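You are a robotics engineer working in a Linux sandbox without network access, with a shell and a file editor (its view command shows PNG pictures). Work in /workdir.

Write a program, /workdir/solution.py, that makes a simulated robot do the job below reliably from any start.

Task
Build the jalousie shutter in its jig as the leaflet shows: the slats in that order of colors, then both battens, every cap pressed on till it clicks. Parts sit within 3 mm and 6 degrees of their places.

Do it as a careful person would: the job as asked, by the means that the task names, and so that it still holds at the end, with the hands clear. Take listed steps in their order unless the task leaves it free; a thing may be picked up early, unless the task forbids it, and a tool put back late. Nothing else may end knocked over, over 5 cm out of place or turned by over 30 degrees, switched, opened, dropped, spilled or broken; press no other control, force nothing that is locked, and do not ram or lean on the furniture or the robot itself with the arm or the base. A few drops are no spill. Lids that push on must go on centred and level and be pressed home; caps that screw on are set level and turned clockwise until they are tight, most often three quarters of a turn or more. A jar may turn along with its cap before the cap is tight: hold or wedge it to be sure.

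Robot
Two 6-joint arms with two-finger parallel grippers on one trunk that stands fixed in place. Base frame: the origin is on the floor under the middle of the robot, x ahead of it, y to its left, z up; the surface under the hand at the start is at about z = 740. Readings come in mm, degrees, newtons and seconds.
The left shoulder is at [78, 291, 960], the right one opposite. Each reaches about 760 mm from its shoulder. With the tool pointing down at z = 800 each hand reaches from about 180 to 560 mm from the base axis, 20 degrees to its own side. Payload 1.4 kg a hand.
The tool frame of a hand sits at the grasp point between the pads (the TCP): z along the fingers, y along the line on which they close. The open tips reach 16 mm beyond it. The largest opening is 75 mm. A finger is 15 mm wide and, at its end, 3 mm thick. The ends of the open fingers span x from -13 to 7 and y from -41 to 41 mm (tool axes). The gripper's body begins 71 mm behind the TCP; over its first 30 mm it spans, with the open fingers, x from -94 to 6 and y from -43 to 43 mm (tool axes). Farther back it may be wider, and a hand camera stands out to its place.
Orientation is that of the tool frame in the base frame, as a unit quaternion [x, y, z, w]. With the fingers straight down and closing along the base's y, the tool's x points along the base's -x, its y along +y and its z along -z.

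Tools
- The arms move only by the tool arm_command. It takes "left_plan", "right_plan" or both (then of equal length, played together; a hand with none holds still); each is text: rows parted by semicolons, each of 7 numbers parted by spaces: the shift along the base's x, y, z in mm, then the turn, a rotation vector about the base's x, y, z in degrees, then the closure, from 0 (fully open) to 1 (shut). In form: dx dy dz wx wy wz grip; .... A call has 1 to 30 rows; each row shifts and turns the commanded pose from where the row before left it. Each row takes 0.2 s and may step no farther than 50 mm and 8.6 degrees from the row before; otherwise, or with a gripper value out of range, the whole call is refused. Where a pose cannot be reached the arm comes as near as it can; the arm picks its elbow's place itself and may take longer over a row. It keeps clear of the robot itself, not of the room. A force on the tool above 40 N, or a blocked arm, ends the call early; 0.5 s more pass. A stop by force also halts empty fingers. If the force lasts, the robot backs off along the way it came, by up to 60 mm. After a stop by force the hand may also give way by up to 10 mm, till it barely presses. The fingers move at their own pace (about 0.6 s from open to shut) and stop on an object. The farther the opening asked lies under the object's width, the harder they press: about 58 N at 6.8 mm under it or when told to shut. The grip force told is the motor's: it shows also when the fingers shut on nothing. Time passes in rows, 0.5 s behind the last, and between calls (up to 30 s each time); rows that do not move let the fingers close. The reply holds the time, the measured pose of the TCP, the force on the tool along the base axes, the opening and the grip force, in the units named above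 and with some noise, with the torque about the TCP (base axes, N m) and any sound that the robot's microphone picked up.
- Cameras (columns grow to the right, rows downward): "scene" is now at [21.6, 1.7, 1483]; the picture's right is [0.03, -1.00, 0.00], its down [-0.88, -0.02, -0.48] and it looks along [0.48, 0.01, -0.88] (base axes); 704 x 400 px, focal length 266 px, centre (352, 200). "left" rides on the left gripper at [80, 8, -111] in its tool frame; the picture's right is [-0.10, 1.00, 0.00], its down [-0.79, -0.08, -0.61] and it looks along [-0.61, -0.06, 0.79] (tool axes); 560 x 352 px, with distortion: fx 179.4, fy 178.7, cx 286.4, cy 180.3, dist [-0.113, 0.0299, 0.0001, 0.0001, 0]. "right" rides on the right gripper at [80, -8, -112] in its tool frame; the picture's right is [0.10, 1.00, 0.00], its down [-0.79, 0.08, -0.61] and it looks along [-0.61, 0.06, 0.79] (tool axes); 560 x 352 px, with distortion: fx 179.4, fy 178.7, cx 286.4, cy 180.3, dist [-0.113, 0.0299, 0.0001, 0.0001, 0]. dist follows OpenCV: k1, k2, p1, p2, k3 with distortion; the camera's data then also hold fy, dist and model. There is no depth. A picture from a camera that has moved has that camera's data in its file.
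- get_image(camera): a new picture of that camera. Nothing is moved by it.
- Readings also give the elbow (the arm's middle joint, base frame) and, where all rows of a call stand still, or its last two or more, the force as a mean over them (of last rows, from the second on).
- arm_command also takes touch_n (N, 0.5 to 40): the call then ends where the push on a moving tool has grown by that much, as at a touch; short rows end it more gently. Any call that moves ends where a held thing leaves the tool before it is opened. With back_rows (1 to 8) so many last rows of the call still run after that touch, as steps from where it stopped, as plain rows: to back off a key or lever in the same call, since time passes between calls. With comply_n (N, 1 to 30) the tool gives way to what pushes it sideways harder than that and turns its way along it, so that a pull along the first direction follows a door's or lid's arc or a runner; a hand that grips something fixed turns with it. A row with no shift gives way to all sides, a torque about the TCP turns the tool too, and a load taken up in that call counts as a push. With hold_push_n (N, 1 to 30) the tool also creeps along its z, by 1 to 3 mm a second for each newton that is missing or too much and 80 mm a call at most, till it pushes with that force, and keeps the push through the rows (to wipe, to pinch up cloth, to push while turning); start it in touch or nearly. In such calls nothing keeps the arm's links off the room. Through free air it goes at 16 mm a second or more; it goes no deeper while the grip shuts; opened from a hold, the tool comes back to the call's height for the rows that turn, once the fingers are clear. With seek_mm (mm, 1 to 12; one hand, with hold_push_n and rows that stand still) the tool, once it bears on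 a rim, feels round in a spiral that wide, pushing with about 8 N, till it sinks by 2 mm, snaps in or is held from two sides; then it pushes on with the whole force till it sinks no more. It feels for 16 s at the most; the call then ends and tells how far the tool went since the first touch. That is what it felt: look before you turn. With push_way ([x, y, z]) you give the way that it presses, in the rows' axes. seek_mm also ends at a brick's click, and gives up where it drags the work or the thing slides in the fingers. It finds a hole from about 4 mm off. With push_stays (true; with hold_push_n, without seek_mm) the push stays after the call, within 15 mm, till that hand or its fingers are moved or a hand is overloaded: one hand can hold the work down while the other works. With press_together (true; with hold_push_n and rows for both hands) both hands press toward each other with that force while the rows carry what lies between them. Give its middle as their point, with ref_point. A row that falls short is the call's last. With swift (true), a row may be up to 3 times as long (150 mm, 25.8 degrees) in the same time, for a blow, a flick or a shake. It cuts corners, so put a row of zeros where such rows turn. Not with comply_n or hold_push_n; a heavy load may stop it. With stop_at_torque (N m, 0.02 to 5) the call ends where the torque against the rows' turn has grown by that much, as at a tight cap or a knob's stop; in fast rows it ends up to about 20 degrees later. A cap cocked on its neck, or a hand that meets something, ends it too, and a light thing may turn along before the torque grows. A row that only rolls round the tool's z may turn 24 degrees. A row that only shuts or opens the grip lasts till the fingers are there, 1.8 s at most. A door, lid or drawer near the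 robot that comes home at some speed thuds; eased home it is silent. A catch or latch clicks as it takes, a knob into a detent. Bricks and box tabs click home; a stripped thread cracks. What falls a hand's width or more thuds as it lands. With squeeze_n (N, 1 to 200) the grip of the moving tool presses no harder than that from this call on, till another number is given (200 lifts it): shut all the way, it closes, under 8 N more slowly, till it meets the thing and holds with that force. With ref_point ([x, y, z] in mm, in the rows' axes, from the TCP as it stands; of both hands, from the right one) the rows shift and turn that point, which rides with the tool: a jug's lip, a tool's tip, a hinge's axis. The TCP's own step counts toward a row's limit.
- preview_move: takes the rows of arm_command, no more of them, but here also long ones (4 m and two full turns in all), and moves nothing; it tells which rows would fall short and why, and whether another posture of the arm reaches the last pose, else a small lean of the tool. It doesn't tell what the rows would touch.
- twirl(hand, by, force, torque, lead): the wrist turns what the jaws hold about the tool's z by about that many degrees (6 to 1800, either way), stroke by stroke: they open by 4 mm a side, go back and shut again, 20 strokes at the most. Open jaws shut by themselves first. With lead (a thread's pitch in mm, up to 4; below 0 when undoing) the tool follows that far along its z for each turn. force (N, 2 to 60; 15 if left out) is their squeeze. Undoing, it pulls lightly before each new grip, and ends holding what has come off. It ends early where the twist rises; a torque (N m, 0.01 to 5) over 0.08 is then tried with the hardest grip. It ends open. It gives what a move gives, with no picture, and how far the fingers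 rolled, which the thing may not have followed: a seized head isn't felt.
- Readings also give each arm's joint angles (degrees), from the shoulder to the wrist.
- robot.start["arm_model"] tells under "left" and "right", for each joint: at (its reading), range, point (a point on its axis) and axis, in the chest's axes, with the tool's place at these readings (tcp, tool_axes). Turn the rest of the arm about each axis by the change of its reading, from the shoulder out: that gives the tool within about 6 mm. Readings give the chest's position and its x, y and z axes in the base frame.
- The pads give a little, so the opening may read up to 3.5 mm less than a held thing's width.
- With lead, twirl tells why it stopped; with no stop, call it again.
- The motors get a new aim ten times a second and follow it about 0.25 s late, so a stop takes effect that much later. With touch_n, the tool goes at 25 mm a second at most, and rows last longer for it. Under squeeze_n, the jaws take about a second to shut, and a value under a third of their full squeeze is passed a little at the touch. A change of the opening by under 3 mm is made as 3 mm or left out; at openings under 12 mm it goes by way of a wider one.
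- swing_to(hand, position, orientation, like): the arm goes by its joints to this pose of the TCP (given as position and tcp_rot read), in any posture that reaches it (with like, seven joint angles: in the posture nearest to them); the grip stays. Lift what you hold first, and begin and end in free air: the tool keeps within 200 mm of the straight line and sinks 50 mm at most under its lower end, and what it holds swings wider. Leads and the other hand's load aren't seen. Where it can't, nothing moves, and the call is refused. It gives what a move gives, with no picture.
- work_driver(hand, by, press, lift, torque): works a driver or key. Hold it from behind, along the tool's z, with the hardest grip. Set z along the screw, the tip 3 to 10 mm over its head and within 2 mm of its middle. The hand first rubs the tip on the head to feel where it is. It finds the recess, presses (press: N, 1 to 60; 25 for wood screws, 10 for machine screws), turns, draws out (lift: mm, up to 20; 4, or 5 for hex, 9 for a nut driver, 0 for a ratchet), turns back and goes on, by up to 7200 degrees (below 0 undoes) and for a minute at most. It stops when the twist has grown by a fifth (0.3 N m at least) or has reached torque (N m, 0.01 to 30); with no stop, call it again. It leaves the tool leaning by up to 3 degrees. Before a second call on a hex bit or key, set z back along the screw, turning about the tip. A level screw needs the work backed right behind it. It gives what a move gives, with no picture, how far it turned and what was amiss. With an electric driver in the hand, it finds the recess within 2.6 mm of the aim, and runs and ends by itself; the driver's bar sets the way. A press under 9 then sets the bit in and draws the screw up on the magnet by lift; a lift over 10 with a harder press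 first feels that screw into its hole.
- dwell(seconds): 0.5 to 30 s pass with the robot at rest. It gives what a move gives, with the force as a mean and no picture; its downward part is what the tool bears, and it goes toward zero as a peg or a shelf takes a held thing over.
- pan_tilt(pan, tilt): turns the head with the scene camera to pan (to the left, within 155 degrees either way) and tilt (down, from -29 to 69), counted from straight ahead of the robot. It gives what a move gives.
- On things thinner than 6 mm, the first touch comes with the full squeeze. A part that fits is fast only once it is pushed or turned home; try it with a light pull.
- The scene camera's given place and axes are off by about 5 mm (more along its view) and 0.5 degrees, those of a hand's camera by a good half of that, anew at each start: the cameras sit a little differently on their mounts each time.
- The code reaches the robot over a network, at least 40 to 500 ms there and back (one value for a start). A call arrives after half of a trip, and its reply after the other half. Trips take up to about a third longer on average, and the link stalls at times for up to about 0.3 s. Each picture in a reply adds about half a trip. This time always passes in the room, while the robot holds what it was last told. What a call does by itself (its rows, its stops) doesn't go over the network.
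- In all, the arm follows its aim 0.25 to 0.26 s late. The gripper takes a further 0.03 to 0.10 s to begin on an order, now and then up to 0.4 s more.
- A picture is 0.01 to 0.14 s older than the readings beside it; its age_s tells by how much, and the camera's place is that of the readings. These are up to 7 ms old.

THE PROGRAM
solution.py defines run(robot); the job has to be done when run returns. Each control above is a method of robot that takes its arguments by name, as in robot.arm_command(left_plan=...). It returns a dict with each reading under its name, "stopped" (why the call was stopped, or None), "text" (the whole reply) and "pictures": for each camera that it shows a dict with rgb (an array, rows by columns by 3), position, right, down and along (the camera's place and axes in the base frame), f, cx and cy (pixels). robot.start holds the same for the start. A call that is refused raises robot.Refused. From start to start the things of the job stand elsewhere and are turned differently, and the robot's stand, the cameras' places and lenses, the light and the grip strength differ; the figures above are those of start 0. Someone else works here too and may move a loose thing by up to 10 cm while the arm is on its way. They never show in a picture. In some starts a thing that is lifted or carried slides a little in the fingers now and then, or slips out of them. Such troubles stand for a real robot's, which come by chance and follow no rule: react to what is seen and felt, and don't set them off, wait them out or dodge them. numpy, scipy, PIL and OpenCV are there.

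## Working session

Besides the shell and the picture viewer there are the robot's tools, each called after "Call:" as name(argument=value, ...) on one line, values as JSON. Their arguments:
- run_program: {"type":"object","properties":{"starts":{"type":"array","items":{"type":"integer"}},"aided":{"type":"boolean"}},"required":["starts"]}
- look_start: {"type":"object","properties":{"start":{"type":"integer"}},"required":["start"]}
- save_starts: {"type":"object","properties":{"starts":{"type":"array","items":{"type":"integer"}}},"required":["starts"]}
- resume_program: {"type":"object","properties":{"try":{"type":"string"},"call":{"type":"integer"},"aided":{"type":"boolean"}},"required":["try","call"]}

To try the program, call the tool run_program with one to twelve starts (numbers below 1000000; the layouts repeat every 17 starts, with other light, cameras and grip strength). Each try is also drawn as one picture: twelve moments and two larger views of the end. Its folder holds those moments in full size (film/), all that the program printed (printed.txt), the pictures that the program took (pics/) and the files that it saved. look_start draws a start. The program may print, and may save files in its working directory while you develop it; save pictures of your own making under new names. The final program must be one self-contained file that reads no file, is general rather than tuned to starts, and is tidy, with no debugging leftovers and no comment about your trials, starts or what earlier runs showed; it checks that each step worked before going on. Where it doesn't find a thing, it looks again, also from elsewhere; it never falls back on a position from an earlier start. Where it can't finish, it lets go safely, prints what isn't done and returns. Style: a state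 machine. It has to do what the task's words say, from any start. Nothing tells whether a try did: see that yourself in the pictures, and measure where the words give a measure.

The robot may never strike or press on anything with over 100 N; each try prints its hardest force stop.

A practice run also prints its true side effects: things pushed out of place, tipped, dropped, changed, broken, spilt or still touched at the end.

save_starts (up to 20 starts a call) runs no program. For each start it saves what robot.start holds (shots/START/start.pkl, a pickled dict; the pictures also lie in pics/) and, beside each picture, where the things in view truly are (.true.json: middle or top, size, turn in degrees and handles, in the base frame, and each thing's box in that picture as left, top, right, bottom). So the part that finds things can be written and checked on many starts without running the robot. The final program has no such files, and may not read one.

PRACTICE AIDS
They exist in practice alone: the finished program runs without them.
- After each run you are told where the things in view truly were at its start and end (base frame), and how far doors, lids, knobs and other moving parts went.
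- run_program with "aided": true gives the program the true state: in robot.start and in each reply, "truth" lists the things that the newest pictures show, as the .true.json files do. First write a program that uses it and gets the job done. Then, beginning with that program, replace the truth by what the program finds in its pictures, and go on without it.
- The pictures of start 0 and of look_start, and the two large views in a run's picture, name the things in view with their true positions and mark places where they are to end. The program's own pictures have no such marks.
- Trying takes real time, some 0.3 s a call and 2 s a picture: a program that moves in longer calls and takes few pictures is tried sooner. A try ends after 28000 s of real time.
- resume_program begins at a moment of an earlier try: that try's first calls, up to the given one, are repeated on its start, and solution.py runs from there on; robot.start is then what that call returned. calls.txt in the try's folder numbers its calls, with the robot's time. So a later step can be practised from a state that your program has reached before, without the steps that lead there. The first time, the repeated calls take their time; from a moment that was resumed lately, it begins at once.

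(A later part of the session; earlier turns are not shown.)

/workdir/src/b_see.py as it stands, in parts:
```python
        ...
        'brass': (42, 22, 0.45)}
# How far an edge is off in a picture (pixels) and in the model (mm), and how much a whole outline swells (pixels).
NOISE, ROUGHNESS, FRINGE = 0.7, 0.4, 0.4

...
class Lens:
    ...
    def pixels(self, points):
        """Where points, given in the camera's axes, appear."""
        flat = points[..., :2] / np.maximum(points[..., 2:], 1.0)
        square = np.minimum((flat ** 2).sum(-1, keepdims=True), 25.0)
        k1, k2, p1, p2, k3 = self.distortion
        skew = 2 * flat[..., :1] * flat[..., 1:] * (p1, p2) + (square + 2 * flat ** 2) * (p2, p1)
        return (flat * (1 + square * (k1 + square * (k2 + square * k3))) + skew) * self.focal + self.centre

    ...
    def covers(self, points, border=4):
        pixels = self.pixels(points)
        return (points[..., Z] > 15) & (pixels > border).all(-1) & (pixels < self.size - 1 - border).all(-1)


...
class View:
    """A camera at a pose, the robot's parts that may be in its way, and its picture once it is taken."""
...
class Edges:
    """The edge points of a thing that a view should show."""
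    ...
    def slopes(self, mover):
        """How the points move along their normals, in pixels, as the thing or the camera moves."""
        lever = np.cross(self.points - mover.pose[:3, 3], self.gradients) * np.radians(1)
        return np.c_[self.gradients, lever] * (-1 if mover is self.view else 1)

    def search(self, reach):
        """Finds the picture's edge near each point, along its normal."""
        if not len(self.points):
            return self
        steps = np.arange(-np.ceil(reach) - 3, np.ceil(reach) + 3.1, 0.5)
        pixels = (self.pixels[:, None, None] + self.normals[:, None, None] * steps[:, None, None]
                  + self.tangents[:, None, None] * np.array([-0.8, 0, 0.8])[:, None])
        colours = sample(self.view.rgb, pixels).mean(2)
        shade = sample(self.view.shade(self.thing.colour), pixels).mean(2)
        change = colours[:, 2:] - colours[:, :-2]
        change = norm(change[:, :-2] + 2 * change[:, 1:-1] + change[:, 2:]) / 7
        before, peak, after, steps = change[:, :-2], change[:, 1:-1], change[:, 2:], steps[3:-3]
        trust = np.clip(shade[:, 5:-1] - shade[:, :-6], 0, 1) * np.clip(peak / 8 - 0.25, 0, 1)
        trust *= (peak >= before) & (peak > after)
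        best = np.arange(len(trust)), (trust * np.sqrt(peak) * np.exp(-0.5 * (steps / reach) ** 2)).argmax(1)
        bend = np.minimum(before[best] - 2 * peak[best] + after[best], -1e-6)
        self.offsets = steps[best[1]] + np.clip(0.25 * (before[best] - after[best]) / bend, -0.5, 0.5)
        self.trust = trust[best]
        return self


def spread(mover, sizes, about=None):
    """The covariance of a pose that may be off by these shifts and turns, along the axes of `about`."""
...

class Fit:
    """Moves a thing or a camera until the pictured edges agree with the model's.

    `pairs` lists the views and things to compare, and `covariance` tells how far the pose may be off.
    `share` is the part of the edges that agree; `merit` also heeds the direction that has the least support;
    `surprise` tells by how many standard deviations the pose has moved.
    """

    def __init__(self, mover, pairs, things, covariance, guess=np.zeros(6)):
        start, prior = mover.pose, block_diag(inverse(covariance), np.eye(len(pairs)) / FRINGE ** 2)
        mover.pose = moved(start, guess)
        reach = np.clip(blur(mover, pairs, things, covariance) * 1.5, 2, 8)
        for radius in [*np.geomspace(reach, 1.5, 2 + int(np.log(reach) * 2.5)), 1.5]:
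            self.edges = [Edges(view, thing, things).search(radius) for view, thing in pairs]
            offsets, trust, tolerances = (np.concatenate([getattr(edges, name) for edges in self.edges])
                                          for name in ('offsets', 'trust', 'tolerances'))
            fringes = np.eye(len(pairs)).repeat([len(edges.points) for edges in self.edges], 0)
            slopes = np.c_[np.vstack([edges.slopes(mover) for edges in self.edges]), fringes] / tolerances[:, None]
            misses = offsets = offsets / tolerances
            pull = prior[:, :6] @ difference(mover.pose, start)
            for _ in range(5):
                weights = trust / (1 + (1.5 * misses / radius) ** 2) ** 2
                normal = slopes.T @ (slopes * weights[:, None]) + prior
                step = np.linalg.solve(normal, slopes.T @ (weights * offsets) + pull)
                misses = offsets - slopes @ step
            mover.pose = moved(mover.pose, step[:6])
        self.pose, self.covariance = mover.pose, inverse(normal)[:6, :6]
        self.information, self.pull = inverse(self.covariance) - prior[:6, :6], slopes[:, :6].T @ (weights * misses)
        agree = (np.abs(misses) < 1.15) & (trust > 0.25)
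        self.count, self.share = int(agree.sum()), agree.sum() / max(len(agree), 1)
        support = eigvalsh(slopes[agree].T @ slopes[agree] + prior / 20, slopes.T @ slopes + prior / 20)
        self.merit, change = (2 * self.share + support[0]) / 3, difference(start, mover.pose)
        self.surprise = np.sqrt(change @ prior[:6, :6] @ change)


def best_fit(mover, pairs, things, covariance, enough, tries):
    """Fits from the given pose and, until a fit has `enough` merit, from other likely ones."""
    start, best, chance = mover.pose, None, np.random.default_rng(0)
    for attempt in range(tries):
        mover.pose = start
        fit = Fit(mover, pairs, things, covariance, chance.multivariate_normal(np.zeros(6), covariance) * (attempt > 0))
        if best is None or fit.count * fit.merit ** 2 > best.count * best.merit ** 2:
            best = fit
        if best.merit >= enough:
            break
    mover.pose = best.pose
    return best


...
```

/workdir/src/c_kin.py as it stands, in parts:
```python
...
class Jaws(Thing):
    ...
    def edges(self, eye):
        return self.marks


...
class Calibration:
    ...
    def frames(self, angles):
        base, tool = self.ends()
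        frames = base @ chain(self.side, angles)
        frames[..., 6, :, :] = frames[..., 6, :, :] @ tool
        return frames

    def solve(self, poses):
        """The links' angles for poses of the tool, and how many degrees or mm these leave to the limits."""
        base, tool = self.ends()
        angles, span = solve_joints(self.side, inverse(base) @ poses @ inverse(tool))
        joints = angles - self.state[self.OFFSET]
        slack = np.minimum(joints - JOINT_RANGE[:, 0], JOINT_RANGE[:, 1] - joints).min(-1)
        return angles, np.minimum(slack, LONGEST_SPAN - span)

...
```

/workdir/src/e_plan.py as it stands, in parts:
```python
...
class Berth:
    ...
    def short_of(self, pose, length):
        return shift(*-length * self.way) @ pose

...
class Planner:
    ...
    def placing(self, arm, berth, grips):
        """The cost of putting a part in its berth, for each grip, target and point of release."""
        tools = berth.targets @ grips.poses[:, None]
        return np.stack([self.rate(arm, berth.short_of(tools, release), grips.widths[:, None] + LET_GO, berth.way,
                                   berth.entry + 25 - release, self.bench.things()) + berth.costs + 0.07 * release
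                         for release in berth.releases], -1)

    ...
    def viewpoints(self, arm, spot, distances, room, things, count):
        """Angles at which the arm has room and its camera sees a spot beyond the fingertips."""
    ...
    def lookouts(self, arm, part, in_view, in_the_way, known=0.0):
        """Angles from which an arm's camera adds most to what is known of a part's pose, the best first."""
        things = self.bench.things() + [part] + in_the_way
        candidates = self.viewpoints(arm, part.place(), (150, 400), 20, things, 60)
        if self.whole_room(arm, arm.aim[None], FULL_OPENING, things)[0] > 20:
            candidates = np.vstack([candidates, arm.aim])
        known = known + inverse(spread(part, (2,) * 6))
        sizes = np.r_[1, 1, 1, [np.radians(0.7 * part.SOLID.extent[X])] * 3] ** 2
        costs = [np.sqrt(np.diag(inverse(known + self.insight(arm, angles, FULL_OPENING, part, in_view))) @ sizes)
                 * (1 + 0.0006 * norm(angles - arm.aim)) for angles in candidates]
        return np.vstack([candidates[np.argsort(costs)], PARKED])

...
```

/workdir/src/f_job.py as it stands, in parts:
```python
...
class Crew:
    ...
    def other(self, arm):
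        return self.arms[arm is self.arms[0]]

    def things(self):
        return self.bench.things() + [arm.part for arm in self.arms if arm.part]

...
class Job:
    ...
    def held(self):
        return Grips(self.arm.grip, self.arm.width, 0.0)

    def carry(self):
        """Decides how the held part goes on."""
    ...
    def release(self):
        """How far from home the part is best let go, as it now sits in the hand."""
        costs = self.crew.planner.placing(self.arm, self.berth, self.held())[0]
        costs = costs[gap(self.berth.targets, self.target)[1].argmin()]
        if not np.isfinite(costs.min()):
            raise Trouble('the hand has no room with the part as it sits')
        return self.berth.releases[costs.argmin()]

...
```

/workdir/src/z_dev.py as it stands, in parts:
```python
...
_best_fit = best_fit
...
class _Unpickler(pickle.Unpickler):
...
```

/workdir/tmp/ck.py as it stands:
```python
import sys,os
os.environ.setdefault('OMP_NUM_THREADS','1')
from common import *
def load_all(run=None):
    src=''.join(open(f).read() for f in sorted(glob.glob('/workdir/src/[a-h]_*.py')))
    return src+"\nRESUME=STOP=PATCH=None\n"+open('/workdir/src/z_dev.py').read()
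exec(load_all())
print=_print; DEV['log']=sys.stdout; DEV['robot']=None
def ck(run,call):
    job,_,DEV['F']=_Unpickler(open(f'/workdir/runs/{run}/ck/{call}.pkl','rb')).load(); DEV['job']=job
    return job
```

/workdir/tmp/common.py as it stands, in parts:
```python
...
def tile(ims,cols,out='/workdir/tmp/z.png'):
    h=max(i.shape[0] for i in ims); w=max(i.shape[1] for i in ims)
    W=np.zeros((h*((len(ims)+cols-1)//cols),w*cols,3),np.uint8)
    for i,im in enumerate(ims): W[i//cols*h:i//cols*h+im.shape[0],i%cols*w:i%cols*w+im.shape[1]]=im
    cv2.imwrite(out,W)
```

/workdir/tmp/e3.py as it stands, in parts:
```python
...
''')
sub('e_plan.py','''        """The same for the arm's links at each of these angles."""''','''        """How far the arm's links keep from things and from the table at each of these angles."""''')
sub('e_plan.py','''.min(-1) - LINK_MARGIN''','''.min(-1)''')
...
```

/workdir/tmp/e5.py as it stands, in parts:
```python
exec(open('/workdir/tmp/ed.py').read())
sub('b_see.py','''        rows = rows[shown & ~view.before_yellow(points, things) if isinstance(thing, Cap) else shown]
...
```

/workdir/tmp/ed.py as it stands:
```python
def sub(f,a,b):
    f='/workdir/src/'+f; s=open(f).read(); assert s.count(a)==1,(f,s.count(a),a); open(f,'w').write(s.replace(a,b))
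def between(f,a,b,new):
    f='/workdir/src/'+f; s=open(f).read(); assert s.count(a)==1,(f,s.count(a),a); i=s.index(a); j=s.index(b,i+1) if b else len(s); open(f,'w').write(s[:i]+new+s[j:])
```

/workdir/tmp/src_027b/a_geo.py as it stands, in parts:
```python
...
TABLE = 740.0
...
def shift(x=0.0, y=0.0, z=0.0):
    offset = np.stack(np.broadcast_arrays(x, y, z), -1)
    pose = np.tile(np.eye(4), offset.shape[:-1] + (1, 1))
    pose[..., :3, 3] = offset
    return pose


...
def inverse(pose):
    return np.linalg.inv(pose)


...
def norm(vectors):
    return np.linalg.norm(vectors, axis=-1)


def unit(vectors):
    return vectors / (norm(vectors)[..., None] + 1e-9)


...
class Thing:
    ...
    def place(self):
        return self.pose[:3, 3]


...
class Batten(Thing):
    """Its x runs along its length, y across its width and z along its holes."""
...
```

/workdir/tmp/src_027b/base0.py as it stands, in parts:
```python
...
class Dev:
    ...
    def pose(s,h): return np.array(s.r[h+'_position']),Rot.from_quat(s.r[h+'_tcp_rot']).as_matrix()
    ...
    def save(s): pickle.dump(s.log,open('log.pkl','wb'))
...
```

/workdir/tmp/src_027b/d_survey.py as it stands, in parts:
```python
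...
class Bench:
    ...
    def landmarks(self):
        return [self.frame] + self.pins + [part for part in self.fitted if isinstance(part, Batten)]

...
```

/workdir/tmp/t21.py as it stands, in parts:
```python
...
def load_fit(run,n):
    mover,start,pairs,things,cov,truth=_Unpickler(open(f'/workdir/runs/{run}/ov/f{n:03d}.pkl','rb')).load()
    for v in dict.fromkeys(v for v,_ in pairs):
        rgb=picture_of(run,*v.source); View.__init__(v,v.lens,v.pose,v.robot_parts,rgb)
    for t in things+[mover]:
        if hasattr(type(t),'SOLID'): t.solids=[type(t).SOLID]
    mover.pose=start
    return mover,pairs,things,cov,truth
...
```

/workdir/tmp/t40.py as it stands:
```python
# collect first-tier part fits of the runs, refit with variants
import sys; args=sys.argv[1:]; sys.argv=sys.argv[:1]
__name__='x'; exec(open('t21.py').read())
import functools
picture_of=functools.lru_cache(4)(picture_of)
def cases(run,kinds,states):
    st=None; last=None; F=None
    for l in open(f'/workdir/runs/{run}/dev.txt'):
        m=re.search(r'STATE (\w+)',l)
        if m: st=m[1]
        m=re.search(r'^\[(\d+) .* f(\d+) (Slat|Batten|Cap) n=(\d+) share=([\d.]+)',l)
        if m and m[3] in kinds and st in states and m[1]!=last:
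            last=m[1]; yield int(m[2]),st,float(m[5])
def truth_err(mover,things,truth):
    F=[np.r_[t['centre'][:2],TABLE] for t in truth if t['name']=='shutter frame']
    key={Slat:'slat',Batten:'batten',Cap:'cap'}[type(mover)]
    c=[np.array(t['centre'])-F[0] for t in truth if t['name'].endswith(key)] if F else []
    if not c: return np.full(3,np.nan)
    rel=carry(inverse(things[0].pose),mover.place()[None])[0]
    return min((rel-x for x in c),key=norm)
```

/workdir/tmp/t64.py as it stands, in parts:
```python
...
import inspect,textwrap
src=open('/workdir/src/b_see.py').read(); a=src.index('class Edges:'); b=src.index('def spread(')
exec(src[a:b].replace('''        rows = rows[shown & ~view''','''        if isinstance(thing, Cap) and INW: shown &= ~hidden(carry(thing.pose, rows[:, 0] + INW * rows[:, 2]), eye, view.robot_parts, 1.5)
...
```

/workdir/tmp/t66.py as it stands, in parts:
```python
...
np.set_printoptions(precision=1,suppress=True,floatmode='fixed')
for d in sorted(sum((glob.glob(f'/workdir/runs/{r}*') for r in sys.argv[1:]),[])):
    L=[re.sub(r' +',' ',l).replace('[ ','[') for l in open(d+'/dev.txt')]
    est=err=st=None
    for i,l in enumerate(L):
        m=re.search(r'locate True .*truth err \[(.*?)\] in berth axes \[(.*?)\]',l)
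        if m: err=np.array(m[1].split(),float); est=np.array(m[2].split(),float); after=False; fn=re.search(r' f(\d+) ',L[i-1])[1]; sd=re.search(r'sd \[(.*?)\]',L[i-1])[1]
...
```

View /workdir/tmp/z.png

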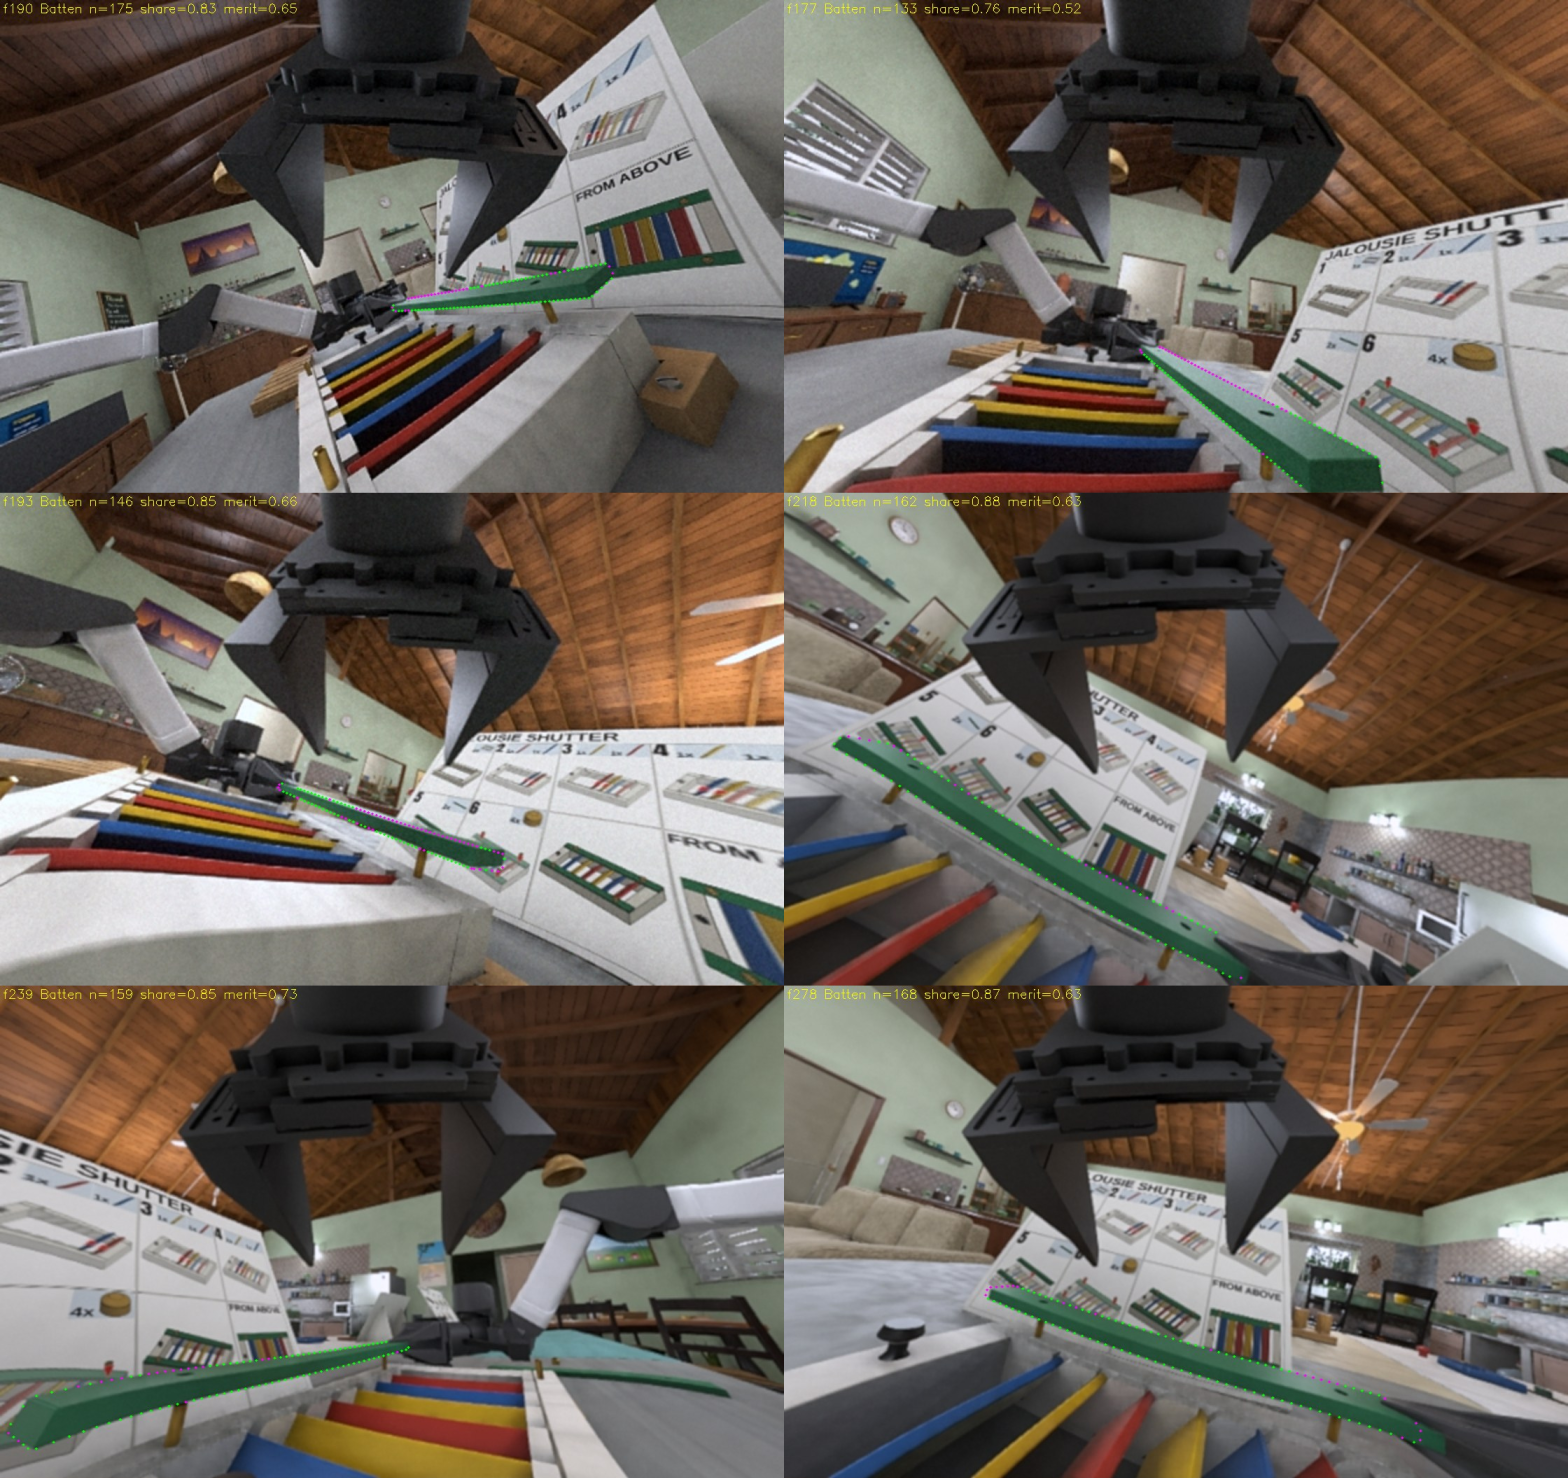

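```bash
cd /workdir/tmp; cat > t67.py <<'EOF'
exec(open('ck.py').read())
rows=[]
for d in sorted(sum((glob.glob(f'/workdir/runs/{r}*') for r in sys.argv[1:]),[])):
    st=None; L=[re.sub(r' +',' ',l).replace('[ ','[') for l in open(d+'/dev.txt')]; w=0
    for i,l in enumerate(L):
        m=re.search(r'STATE (\w+) (.*) ',l)
        if m: st,what=m[1],m[2]
        m=re.search(r'locate True .*truth err \[(.*?)\] in berth',l)
        if m and st=='align' and 'batten' in what:
            n=int(re.search(r' f(\d+) ',L[i-1])[1]); err=np.array(m[1].split(),float)
            try: mover,start,pairs,things,cov,truth=_Unpickler(open(f'{d}/ov/f{n:03d}.pkl','rb')).load()
            except Exception as e: continue
            if norm(err)>12: continue
            v,own=pairs[0][0],pairs[1][0]; rel=v.pose[:3,3]-mover.place()
            face=abs(unit(own.pose[:3,3]-mover.place())[2])<0.15 and abs(own.pose[2,0])>0.8
            P=carry(inverse(v.pose),carry(mover.pose,Batten.SOLID.corners)); px=v.lens.pixels(P)
            border=np.minimum(px,v.lens.size-px).min()
            rows.append((face,np.degrees(np.arctan2(rel[2],abs(rel[0]))),rel[2],norm(P).min(),border,*err[:2],int(d.split('start')[1])*1000+int(abs(rel[0]))))
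R=np.array(rows); np.save('b67.npy',R)
for face in (1,0):
    A=R[R[:,0]==face]; print('face',face,len(A),'rms',np.sqrt((A[:,5:7]**2).mean(0)))
    for k,name,bins in ((1,'elev',(-20,10,20,30,45,91)),(2,'height',(-50,20,40,70,120,400)),(3,'near',(0,70,100,140,200,400)),(4,'border',(-9e9,0,25,60,400))):
        print('  ',name,' | '.join('%s..%s n=%d %s'%(a,b,len(B),np.sqrt((B[:,5:7]**2).mean(0)).round(1)) for a,b in zip(bins,bins[1:]) for B in [A[(A[:,k]>=a)&(A[:,k]<b)]] if len(B)))
EOF
OMP_NUM_THREADS=1 python3 t67.py 019 021 027 029
```

```text
face 1 82 rms [1.19 2.11]
   elev -20..10 n=12 [1.4 3.2] | 10..20 n=27 [1.4 2.2] | 20..30 n=31 [1.  1.8] | 30..45 n=4 [0.4 0.6] | 45..91 n=8 [1.1 1.2]
   height -50..20 n=13 [1.3 3. ] | 20..40 n=16 [1.1 2.6] | 40..70 n=45 [1.3 1.7] | 70..120 n=8 [0.7 1.3]
   near 0..70 n=1 [0.3 0.4] | 70..100 n=8 [1.1 3.4] | 100..140 n=30 [1.  2.1] | 140..200 n=33 [1.  1.5] | 200..400 n=10 [2.  2.5]
   border -9000000000.0..0 n=15 [0.9 3.5] | 0..25 n=27 [1.3 1. ] | 25..60 n=19 [1.  2.1] | 60..400 n=21 [1.3 1.8]
face 0 94 rms [0.59 0.98]
   elev -20..10 n=38 [0.6 1.3] | 10..20 n=26 [0.7 0.5] | 20..30 n=14 [0.6 0.5] | 30..45 n=5 [0.2 1.5] | 45..91 n=9 [0.5 0.7]
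   height -50..20 n=29 [0.6 0.5] | 20..40 n=33 [0.6 1.4] | 40..70 n=27 [0.6 0.6] | 70..120 n=5 [0.4 1.5]
   near 0..70 n=5 [0.5 0.8] | 70..100 n=12 [0.6 0.4] | 100..140 n=17 [0.6 0.5] | 140..200 n=30 [0.6 0.8] | 200..400 n=30 [0.6 1.4]
   border -9000000000.0..0 n=23 [0.6 0.8] | 0..25 n=11 [0.5 0.7] | 25..60 n=25 [0.5 0.6] | 60..400 n=35 [0.6 1.3]
```

```bash
cd /workdir/tmp; cat > t68.py <<'EOF'
exec(open('t40.py').read())
src=open('/workdir/src/b_see.py').read(); a=src.index('class Fit:'); b=src.index('def best_fit(')
s=src[a:b]
s=s.replace("np.eye(len(pairs)) / FRINGE ** 2)","np.diag(np.tile(np.array([FRINGE,SH,SH,SH,RO,RO,RO])**-2.,len(pairs))))")
s=s.replace("fringes = np.eye(len(pairs)).repeat([len(edges.points) for edges in self.edges], 0)","fringes = block_diag(*[np.c_[np.ones(len(edges.points)), edges.slopes(edges.view)] for edges in self.edges])")
exec(s)
CEN={1:(545,180),11:(545,180),3:(595,130),4:(595,130),5:(595,30),15:(595,30),16:(595,30),6:(545,-20),7:(595,-70),9:(645,-20),12:(545,30)}
out=[]
for d in sorted(sum((glob.glob(f'/workdir/runs/{r}*') for r in args[2:]),[])):
    run=d[14:]; F=np.r_[CEN.get(int(run.split('start')[1])%17,(545,80)),TABLE]
    for n,st,sh in cases(run,(args[1],),('align',)):
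        try: mover,pairs,things,cov,truth=load_fit(run,n)
        except Exception as e: continue
        start=mover.pose; row=[]; own=pairs[1][0]
        face=abs(own.pose[2,0])>0.8 and args[1]=='Batten'
        c=[np.array(t['centre'])-F for t in truth or [] if t['name'].endswith(args[1].lower())]
        def err():
            rel=carry(inverse(things[0].pose),mover.place()[None])[0]
            return min((rel-x for x in c),key=norm) if c else np.full(3,99.)
        e0=err()
        if norm(e0)>10: continue
        start=shift(*-e0*(1,1,0))@start
        for SH,RO in ((.001,.001),(.3,.05),(.5,.1),(.8,.2)):
            mover.pose=start; fit=_best_fit(mover,pairs,things,cov*4,.8,2)
            row.append([fit.share,*err(),*np.sqrt(np.diag(fit.covariance))[:2]])
        out.append((run,n,face,np.array(row)))
pickle.dump(out,open(args[0],'wb'))
EOF
(OMP_NUM_THREADS=1 python3 t68.py o1.pkl Batten 027 021 > o1.txt 2>&1 &); OMP_NUM_THREADS=1 timeout 550 python3 t68.py o2.pkl Batten 029 019; sleep 10; cat o1.txt; cat > t69.py <<'EOF'
import pickle,numpy as np
np.set_printoptions(precision=2,suppress=True)
R=pickle.load(open('o1.pkl','rb'))+pickle.load(open('o2.pkl','rb'))
for face in (True,False):
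    A=np.array([r[3] for r in R if r[2]==face]); print(face,len(A))
    for k in range(A.shape[1] if len(A) else 0):
        a=A[:,k]; print(' ',k,'share %.2f'%a[:,0].mean(),'mean',a[:,1:4].mean(0),'rms',np.sqrt((a[:,1:4]**2).mean(0)),'own sd',np.median(a[:,4:],0))
EOF
python3 t69.py
```

```text
True 82
  0 share 0.83 mean [ 0.37  0.1  -0.09] rms [1.23 0.99 0.42] own sd [0.52 0.75]
  1 share 0.84 mean [ 0.12  0.16 -0.03] rms [1.09 0.86 0.41] own sd [0.83 0.9 ]
  2 share 0.84 mean [0.05 0.11 0.02] rms [0.77 0.75 0.42] own sd [0.98 1.02]
  3 share 0.84 mean [0.05 0.04 0.06] rms [0.78 0.64 0.47] own sd [1.18 1.22]
False 94
  0 share 0.80 mean [0.15 0.18 0.32] rms [0.57 0.51 0.91] own sd [0.21 0.44]
  1 share 0.79 mean [0.17 0.16 0.36] rms [0.54 0.48 0.8 ] own sd [0.37 0.58]
  2 share 0.79 mean [0.16 0.14 0.34] rms [0.51 0.45 0.74] own sd [0.53 0.71]
  3 share 0.79 mean [0.13 0.12 0.36] rms [0.46 0.42 0.7 ] own sd [0.77 0.99]
```

```bash
cd /workdir/tmp; sed -i 's/start=shift(\*-e0\*(1,1,0))@start/start=shift(*(np.random.default_rng(n).normal(0,1.8,3)-e0)*(1,1,0))@start/' t68.py; sed -i 's/((.001,.001),(.3,.05),(.5,.1),(.8,.2))/((.001,.001),(.3,.05),(.5,.1),(.8,.2),(.001,.15),(.5,.001))/' t68.py; (OMP_NUM_THREADS=1 python3 t68.py o1.pkl Batten 027 021 > o1.txt 2>&1 &); OMP_NUM_THREADS=1 timeout 550 python3 t68.py o2.pkl Batten 029 019; sleep 10; cat o1.txt; python3 t69.py
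```

```text
True 82
  0 share 0.83 mean [ 0.35  0.27 -0.1 ] rms [1.32 1.73 0.39] own sd [0.55 0.87]
  1 share 0.83 mean [ 0.23  0.29 -0.03] rms [1.09 1.51 0.41] own sd [0.82 0.95]
  2 share 0.84 mean [0.17 0.27 0.04] rms [1.11 1.45 0.45] own sd [0.99 1.03]
  3 share 0.84 mean [0.16 0.26 0.07] rms [1.3  1.48 0.49] own sd [1.21 1.25]
  4 share 0.84 mean [0.24 0.26 0.06] rms [1.12 1.46 0.49] own sd [0.99 1.02]
  5 share 0.83 mean [ 0.2   0.29 -0.01] rms [1.1  1.48 0.42] own sd [0.91 0.97]
False 94
  0 share 0.80 mean [0.19 0.26 0.31] rms [0.59 0.94 0.9 ] own sd [0.22 0.44]
  1 share 0.80 mean [0.22 0.22 0.36] rms [0.59 0.83 0.8 ] own sd [0.37 0.59]
  2 share 0.80 mean [0.25 0.21 0.36] rms [0.59 0.95 0.75] own sd [0.54 0.74]
  3 share 0.79 mean [0.28 0.22 0.35] rms [0.64 1.01 0.7 ] own sd [0.77 0.99]
  4 share 0.80 mean [0.22 0.23 0.36] rms [0.59 0.92 0.75] own sd [0.42 0.65]
  5 share 0.80 mean [0.24 0.2  0.35] rms [0.59 0.87 0.77] own sd [0.49 0.66]
```

```bash
cd /workdir/tmp; cat > t70.py <<'EOF'
exec(open('ck.py').read())
def insight(self, arm, angles, opening, part, others, floor=(0.5,0.1), border=25):
    body, things = arm.body(angles, opening), self.bench.things(part) + [part]
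    view = View(arm.lens, body[2].pose @ arm.calibration.mount, body[:3] + others)
    marks = np.vstack([Edges(view, mark, things).slopes(view) for mark in self.bench.landmarks()])
    edges = Edges(view, part, things)
    keep=view.lens.covers(carry(inverse(view.pose),edges.points),border)
    both = (np.c_[edges.slopes(part), edges.slopes(view), np.ones(len(edges.points))] / edges.tolerances[:, None])[keep]
    information = both.T @ both
    cam=inverse(marks.T @ marks + inverse(spread(view, (2, 2, 2, 0.3, 0.3, 0.3))))+spread(view,(floor[0],)*3+(floor[1],)*3)
    information[6:, 6:] += block_diag(inverse(cam), FRINGE ** -2)
    return information[:6, :6] - information[:6, 6:] @ np.linalg.solve(information[6:, 6:], information[6:, :6])
for run,call in (('029_start126',350),('029_start123',299),('029_start128',446),('029_start110',271)):
    job=ck(run,call); crew,arm,berth=job.crew,job.arm,job.berth; pl=crew.planner; w=crew.other(arm)
    job.target = berth.targets[pl.placing(arm, berth, job.held())[0].min(1).argmin()]
    poses = np.array([berth.short_of(job.target, l) for l in (berth.entry + 3, berth.entry + 25, job.release())])
    stations, part = arm.calibration.solve(poses @ arm.grip)[0], copy.copy(arm.part)
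    part.pose, bodies = poses[0], [arm.body(a) for a in stations]
    things=pl.bench.things()+[part]+sum(bodies,[])
    C=pl.viewpoints(w,part.place(),(150,400),20,things,300)
    sizes = np.r_[1, 1, 1, [np.radians(0.7 * part.SOLID.extent[X])] * 3] ** 2
    print(run,len(C))
    res={}
    for name,fl,bo in (('old',(1e-3,1e-3),4),('new',(.5,.1),25)):
        known=insight(pl,arm,stations[0],arm.width,part,[],fl,bo)+inverse(spread(part,(2,)*6))
        res[name]=np.array([np.diag(inverse(known+insight(pl,w,a,75,part,bodies[0],fl,bo)))*sizes for a in C])
    for name in res:
        for i in np.argsort(res[name].sum(1))[:3]:
            eye=(w.calibration.frames(C[i])[6]@w.calibration.mount)[:3,3]-part.place()
            print('  ',name,i,eye.round(),'old',np.sqrt(res['old'][i]),'new',np.sqrt(res['new'][i]))
    eyes=(w.calibration.frames(C)[:,6]@w.calibration.mount)[:,:3,3]-part.place(); hi=eyes[:,2]>120
    print('   high:',hi.sum(),np.sqrt(res['new'][hi][res['new'][hi].sum(1).argmin()]) if hi.any() else '',eyes[hi][res['new'][hi].sum(1).argmin()].round() if hi.any() else '')
EOF
OMP_NUM_THREADS=1 python3 t70.py
```

```text
029_start126 300
   old 79 [-33. 211.  -3.] old [0.56 0.51 0.16 0.12 0.69 0.36] new [0.79 0.63 0.42 0.2  0.73 0.4 ]
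   old 242 [-39. 238.  15.] old [0.45 0.64 0.19 0.17 1.21 0.4 ] new [0.76 0.77 0.44 0.24 1.25 0.45]
   old 32 [-76. 204.  20.] old [0.56 0.54 0.18 0.17 1.22 0.53] new [0.88 0.68 0.44 0.22 1.27 0.59]
   new 79 [-33. 211.  -3.] old [0.56 0.51 0.16 0.12 0.69 0.36] new [0.79 0.63 0.42 0.2  0.73 0.4 ]
   new 242 [-39. 238.  15.] old [0.45 0.64 0.19 0.17 1.21 0.4 ] new [0.76 0.77 0.44 0.24 1.25 0.45]
   new 32 [-76. 204.  20.] old [0.56 0.54 0.18 0.17 1.22 0.53] new [0.88 0.68 0.44 0.22 1.27 0.59]
   high: 99 [0.96 0.63 0.61 0.4  1.81 0.59] [-158.  204.  129.]
029_start123 300
   old 262 [-48. 197.  21.] old [0.42 0.51 0.2  0.18 1.16 0.39] new [0.76 0.65 0.44 0.24 1.2  0.45]
   old 138 [-60. 187.  28.] old [0.43 0.5  0.24 0.23 1.29 0.42] new [0.81 0.64 0.47 0.29 1.63 0.54]
   old 15 [-167.  -41.   37.] old [0.53 0.56 0.18 0.16 1.42 0.46] new [1.13 0.72 0.47 0.26 1.58 0.89]
   new 262 [-48. 197.  21.] old [0.42 0.51 0.2  0.18 1.16 0.39] new [0.76 0.65 0.44 0.24 1.2  0.45]
   new 66 [-103.  236.   -6.] old [0.78 0.69 0.18 0.14 1.31 0.67] new [1.03 0.82 0.43 0.22 1.33 0.72]
   new 138 [-60. 187.  28.] old [0.43 0.5  0.24 0.23 1.29 0.42] new [0.81 0.64 0.47 0.29 1.63 0.54]
   high: 133 [1.11 0.62 0.59 0.39 1.74 0.71] [-201.  209.  125.]
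029_start128 300
   old 200 [-75. 208.  14.] old [0.71 0.68 0.18 0.15 1.25 0.59] new [1.11 0.93 0.46 0.25 1.8  0.9 ]
   old 1 [-119.  256.   61.] old [0.55 0.61 0.23 0.22 1.49 0.49] new [1.14 0.92 0.58 0.38 1.89 0.8 ]
   old 75 [-185.  191.   44.] old [0.93 0.37 0.23 0.21 1.28 0.81] new [1.31 0.67 0.49 0.27 1.45 0.94]
   new 185 [-108.  264.   21.] old [0.69 0.68 0.2  0.18 1.48 0.65] new [0.99 0.81 0.45 0.24 1.51 0.74]
   new 268 [-191.    8.   38.] old [0.68 0.67 0.19 0.17 1.57 0.66] new [0.87 0.82 0.46 0.25 1.6  0.93]
   new 266 [-150.  106.   41.] old [0.87 0.6  0.28 0.25 1.5  0.81] new [1.06 0.71 0.5  0.29 1.55 0.93]
   high: 73 [1.09 0.7  0.6  0.39 1.9  0.64] [-214.  247.  151.]
029_start110 300
   old 202 [ -10. -183.   -9.] old [0.28 0.24 0.17 0.12 0.57 0.2 ] new [0.48 0.43 0.41 0.19 0.6  0.23]
   old 248 [ -81. -132.   16.] old [0.36 0.24 0.17 0.15 0.84 0.22] new [0.59 0.51 0.44 0.19 0.97 0.3 ]
   old 136 [ -59. -191.   18.] old [0.35 0.25 0.15 0.15 0.97 0.23] new [0.59 0.5  0.43 0.19 1.04 0.27]
   new 202 [ -10. -183.   -9.] old [0.28 0.24 0.17 0.12 0.57 0.2 ] new [0.48 0.43 0.41 0.19 0.6  0.23]
   new 264 [ -19. -223.   17.] old [0.26 0.28 0.16 0.13 1.   0.2 ] new [0.5  0.52 0.42 0.18 1.02 0.23]
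   new 248 [ -81. -132.   16.] old [0.36 0.24 0.17 0.15 0.84 0.22] new [0.59 0.51 0.44 0.19 0.97 0.3 ]
   high: 102 [0.7  0.51 0.55 0.23 1.48 0.3 ] [-279. -208.  129.]
```

```bash
cd /workdir/tmp; sed -i "s/    sizes = np.r_\[1, 1, 1, .*/    sizes = np.diag(spread(part,np.r_[1,1,1,np.radians(0.7*norm(part.SOLID.extent*(1-np.eye(3))))],part.pose)); old=np.r_[1, 1, 1, [np.radians(0.7 * part.SOLID.extent[X])] * 3] ** 2/; s/for i in np.argsort(res\[name\].sum(1))\[:3\]/for i in np.argsort((res[name][:60]*(old\/sizes if name=='old' else 1)).sum(1))[:2].tolist()+([res[name].sum(1).argmin()] if name=='new' else [])/; s/,('029_start110',271))/,('029_start110',271),('029_start110',303),('027_start107',198))/" t70.py; OMP_NUM_THREADS=1 python3 t70.py | sed 's/old \[.*\] new/ /'
```

```text
029_start126 300
   old 32 [-76. 204.  20.]   [0.88 0.68 0.44 0.22 0.13 0.6 ]
   old 45 [-70. 232.   0.]   [1.04 0.89 0.44 0.2  0.19 0.6 ]
   new 32 [-76. 204.  20.]   [0.88 0.68 0.44 0.22 0.13 0.6 ]
   new 21 [-103.  275.  121.]   [0.84 0.76 0.55 0.35 0.2  0.44]
   new 79 [-33. 211.  -3.]   [0.79 0.63 0.42 0.2  0.08 0.4 ]
   high: 99 [0.77 0.66 0.61 0.39 0.22 0.4 ] [-87. 217. 129.]
029_start123 300
   old 15 [-167.  -41.   37.]   [1.13 0.72 0.47 0.26 0.17 0.9 ]
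   old 42 [-146.  -98.   44.]   [1.13 0.94 0.48 0.28 0.15 0.74]
   new 3 [-209.  -13.  141.]   [0.92 0.71 0.54 0.37 0.21 0.63]
   new 32 [-141.  166.  268.]   [0.88 0.64 0.74 0.51 0.23 0.44]
   new 262 [-48. 197.  21.]   [0.76 0.65 0.44 0.24 0.13 0.45]
   high: 133 [0.74 0.6  0.63 0.42 0.22 0.38] [-81. 187. 131.]
029_start128 300
   old 1 [-119.  256.   61.]   [1.14 0.92 0.58 0.38 0.2  0.8 ]
   old 45 [-65. 248.  93.]   [0.78 0.77 0.54 0.34 0.21 0.38]
   new 45 [-65. 248.  93.]   [0.78 0.77 0.54 0.34 0.21 0.38]
   new 52 [-87. 352.  97.]   [0.91 0.86 0.51 0.32 0.21 0.45]
   new 45 [-65. 248.  93.]   [0.78 0.77 0.54 0.34 0.21 0.38]
   high: 73 [0.8  0.92 0.73 0.5  0.24 0.4 ] [-84. 232. 173.]
029_start110 300
   old 12 [ -48. -226.   18.]   [0.56 0.57 0.44 0.2  0.12 0.28]
   old 10 [-227.  -50.    9.]   [0.72 0.55 0.47 0.19 0.14 0.33]
   new 12 [ -48. -226.   18.]   [0.56 0.57 0.44 0.2  0.12 0.28]
   new 14 [ -76. -245.   72.]   [0.57 0.54 0.48 0.22 0.15 0.26]
   new 202 [ -10. -183.   -9.]   [0.48 0.43 0.41 0.19 0.06 0.23]
   high: 102 [0.6  0.51 0.56 0.25 0.16 0.29] [-202. -105.  140.]
029_start110 300
   old 2 [-102.  214.   70.]   [0.64 1.83 0.61 0.28 0.2  0.35]
   old 56 [-226.  274.   33.]   [0.76 0.96 0.59 0.23 0.18 0.4 ]
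   new 39 [-151.  176.   96.]   [0.64 0.68 0.6  0.26 0.22 0.33]
   new 41 [-186.  136.  137.]   [0.64 0.76 0.63 0.29 0.26 0.34]
   new 173 [-49. 169.  -2.]   [0.58 0.56 0.48 0.2  0.1  0.28]
   high: 186 [0.67 0.65 0.66 0.29 0.23 0.34] [-158.  183.  128.]
027_start107 31
   old 11 [  -5. -290.   24.]   [0.58 0.59 0.48 0.1  0.23 0.28]
   old 16 [ -97. -307.   21.]   [0.6  0.59 0.51 0.1  0.25 0.27]
   new 11 [  -5. -290.   24.]   [0.58 0.59 0.48 0.1  0.23 0.28]
   new 16 [ -97. -307.   21.]   [0.6  0.59 0.51 0.1  0.25 0.27]
   new 11 [  -5. -290.   24.]   [0.58 0.59 0.48 0.1  0.23 0.28]
   high: 4 [0.65 0.65 0.57 0.1  0.33 0.33] [  11. -365.  159.]
```

```bash
cd /workdir; cat > tmp/e6.py <<'EOF'
exec(open('/workdir/tmp/ed.py').read())
sub('b_see.py','''# How far an edge is off in a picture (pixels) and in the model (mm), and how much a whole outline swells (pixels).
''','''# How far an edge is off in a picture (pixels) and in the model (mm), and how much an outline swells or shifts (pixels).
''')
sub('b_see.py','''block_diag(inverse(covariance), np.eye(len(pairs)) / FRINGE ** 2)''','''block_diag(inverse(covariance), np.eye(3 * len(pairs)) / FRINGE ** 2)''')
sub('b_see.py','''            fringes = np.eye(len(pairs)).repeat([len(edges.points) for edges in self.edges], 0)
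''','''            fringes = block_diag(*[edges.fringes(mover) for edges in self.edges])
''')
sub('b_see.py','''    def search(self, reach):''','''    def fringes(self, mover):
        """How they move as the whole outline swells, and as the picture of a camera that is taken as known shifts."""
        return np.c_[np.ones(len(self.points)), self.normals * (mover is not self.view)]

    def search(self, reach):''')
between('e_plan.py','''        edges = Edges(view, part, things)
        both =''','''        return information[:6, :6] -''','''        doubt = inverse(marks.T @ marks + inverse(spread(view, (2, 2, 2, 0.3, 0.3, 0.3))))
        edges = Edges(view, part, things)
        both = np.c_[edges.slopes(part), edges.slopes(view), edges.fringes(part)] / edges.tolerances[:, None]
        both = both[view.lens.covers(carry(inverse(view.pose), edges.points), 25)]
        information = both.T @ both
        information[6:, 6:] += block_diag(inverse(doubt + spread(view, (0.4,) * 3 + (0,) * 3)), np.eye(3) / FRINGE ** 2)
''')
sub('e_plan.py','''(150, 400), 20, things, 60)''','''(150, 400), 20, things, 120)''')
sub('e_plan.py','''        sizes = np.r_[1, 1, 1, [np.radians(0.7 * part.SOLID.extent[X])] * 3] ** 2
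''','''        levers = np.radians(0.7 * norm(part.SOLID.extent * (1 - np.eye(3))))
        sizes = np.r_[1, 1, 1, (part.pose[:3, :3] ** 2) @ levers ** 2]
''')
EOF
python3 tmp/e6.py; cd tmp; python3 - <<'EOF'
s=open('t68.py').read()
a=s.index("src=open"); b=s.index("CEN=")
s=s[:a]+"NEW=Edges.fringes\nOLD=lambda e,m: NEW(e,m)*(1,0,0)\n"+s[b:]
s=s.replace("for SH,RO in ((.001,.001),(.3,.05),(.5,.1),(.8,.2),(.001,.15),(.5,.001))","for Edges.fringes in (OLD,NEW)").replace("normal(0,1.8,3)","normal(0,SD,3)").replace("cov*4","cov*K").replace("out=[]","out=[]; SD,K=(1.8,4) if args[1]=='Batten' else (0.9,1)")
open('t71.py','w').write(s)
EOF
for k in Slat Cap Batten; do (OMP_NUM_THREADS=1 python3 t71.py o1.pkl $k 027 > o1.txt 2>&1 ) & OMP_NUM_THREADS=1 timeout 250 python3 t71.py o2.pkl $k 029; wait; cat o1.txt; echo $k; python3 t69.py; done
```

```text
Slat
True 0
False 151
  0 share 0.79 mean [0.   0.06 0.1 ] rms [0.56 0.67 0.54] own sd [0.27 0.33]
  1 share 0.79 mean [0.03 0.05 0.07] rms [0.53 0.59 0.53] own sd [0.37 0.43]
Cap
True 0
False 121
  0 share 0.75 mean [0.05 0.09 0.49] rms [0.57 0.73 0.75] own sd [0.5  0.48]
  1 share 0.75 mean [0.06 0.07 0.51] rms [0.56 0.73 0.77] own sd [0.56 0.54]
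Batten
True 47
  0 share 0.85 mean [ 0.58  0.08 -0.19] rms [1.15 1.58 0.35] own sd [0.52 0.69]
  1 share 0.85 mean [ 0.54  0.1  -0.13] rms [1.08 1.36 0.32] own sd [0.9  0.82]
False 47
  0 share 0.79 mean [0.03 0.23 0.45] rms [0.49 0.58 0.91] own sd [0.21 0.37]
  1 share 0.79 mean [0.08 0.25 0.44] rms [0.47 0.68 0.76] own sd [0.4  0.45]
```

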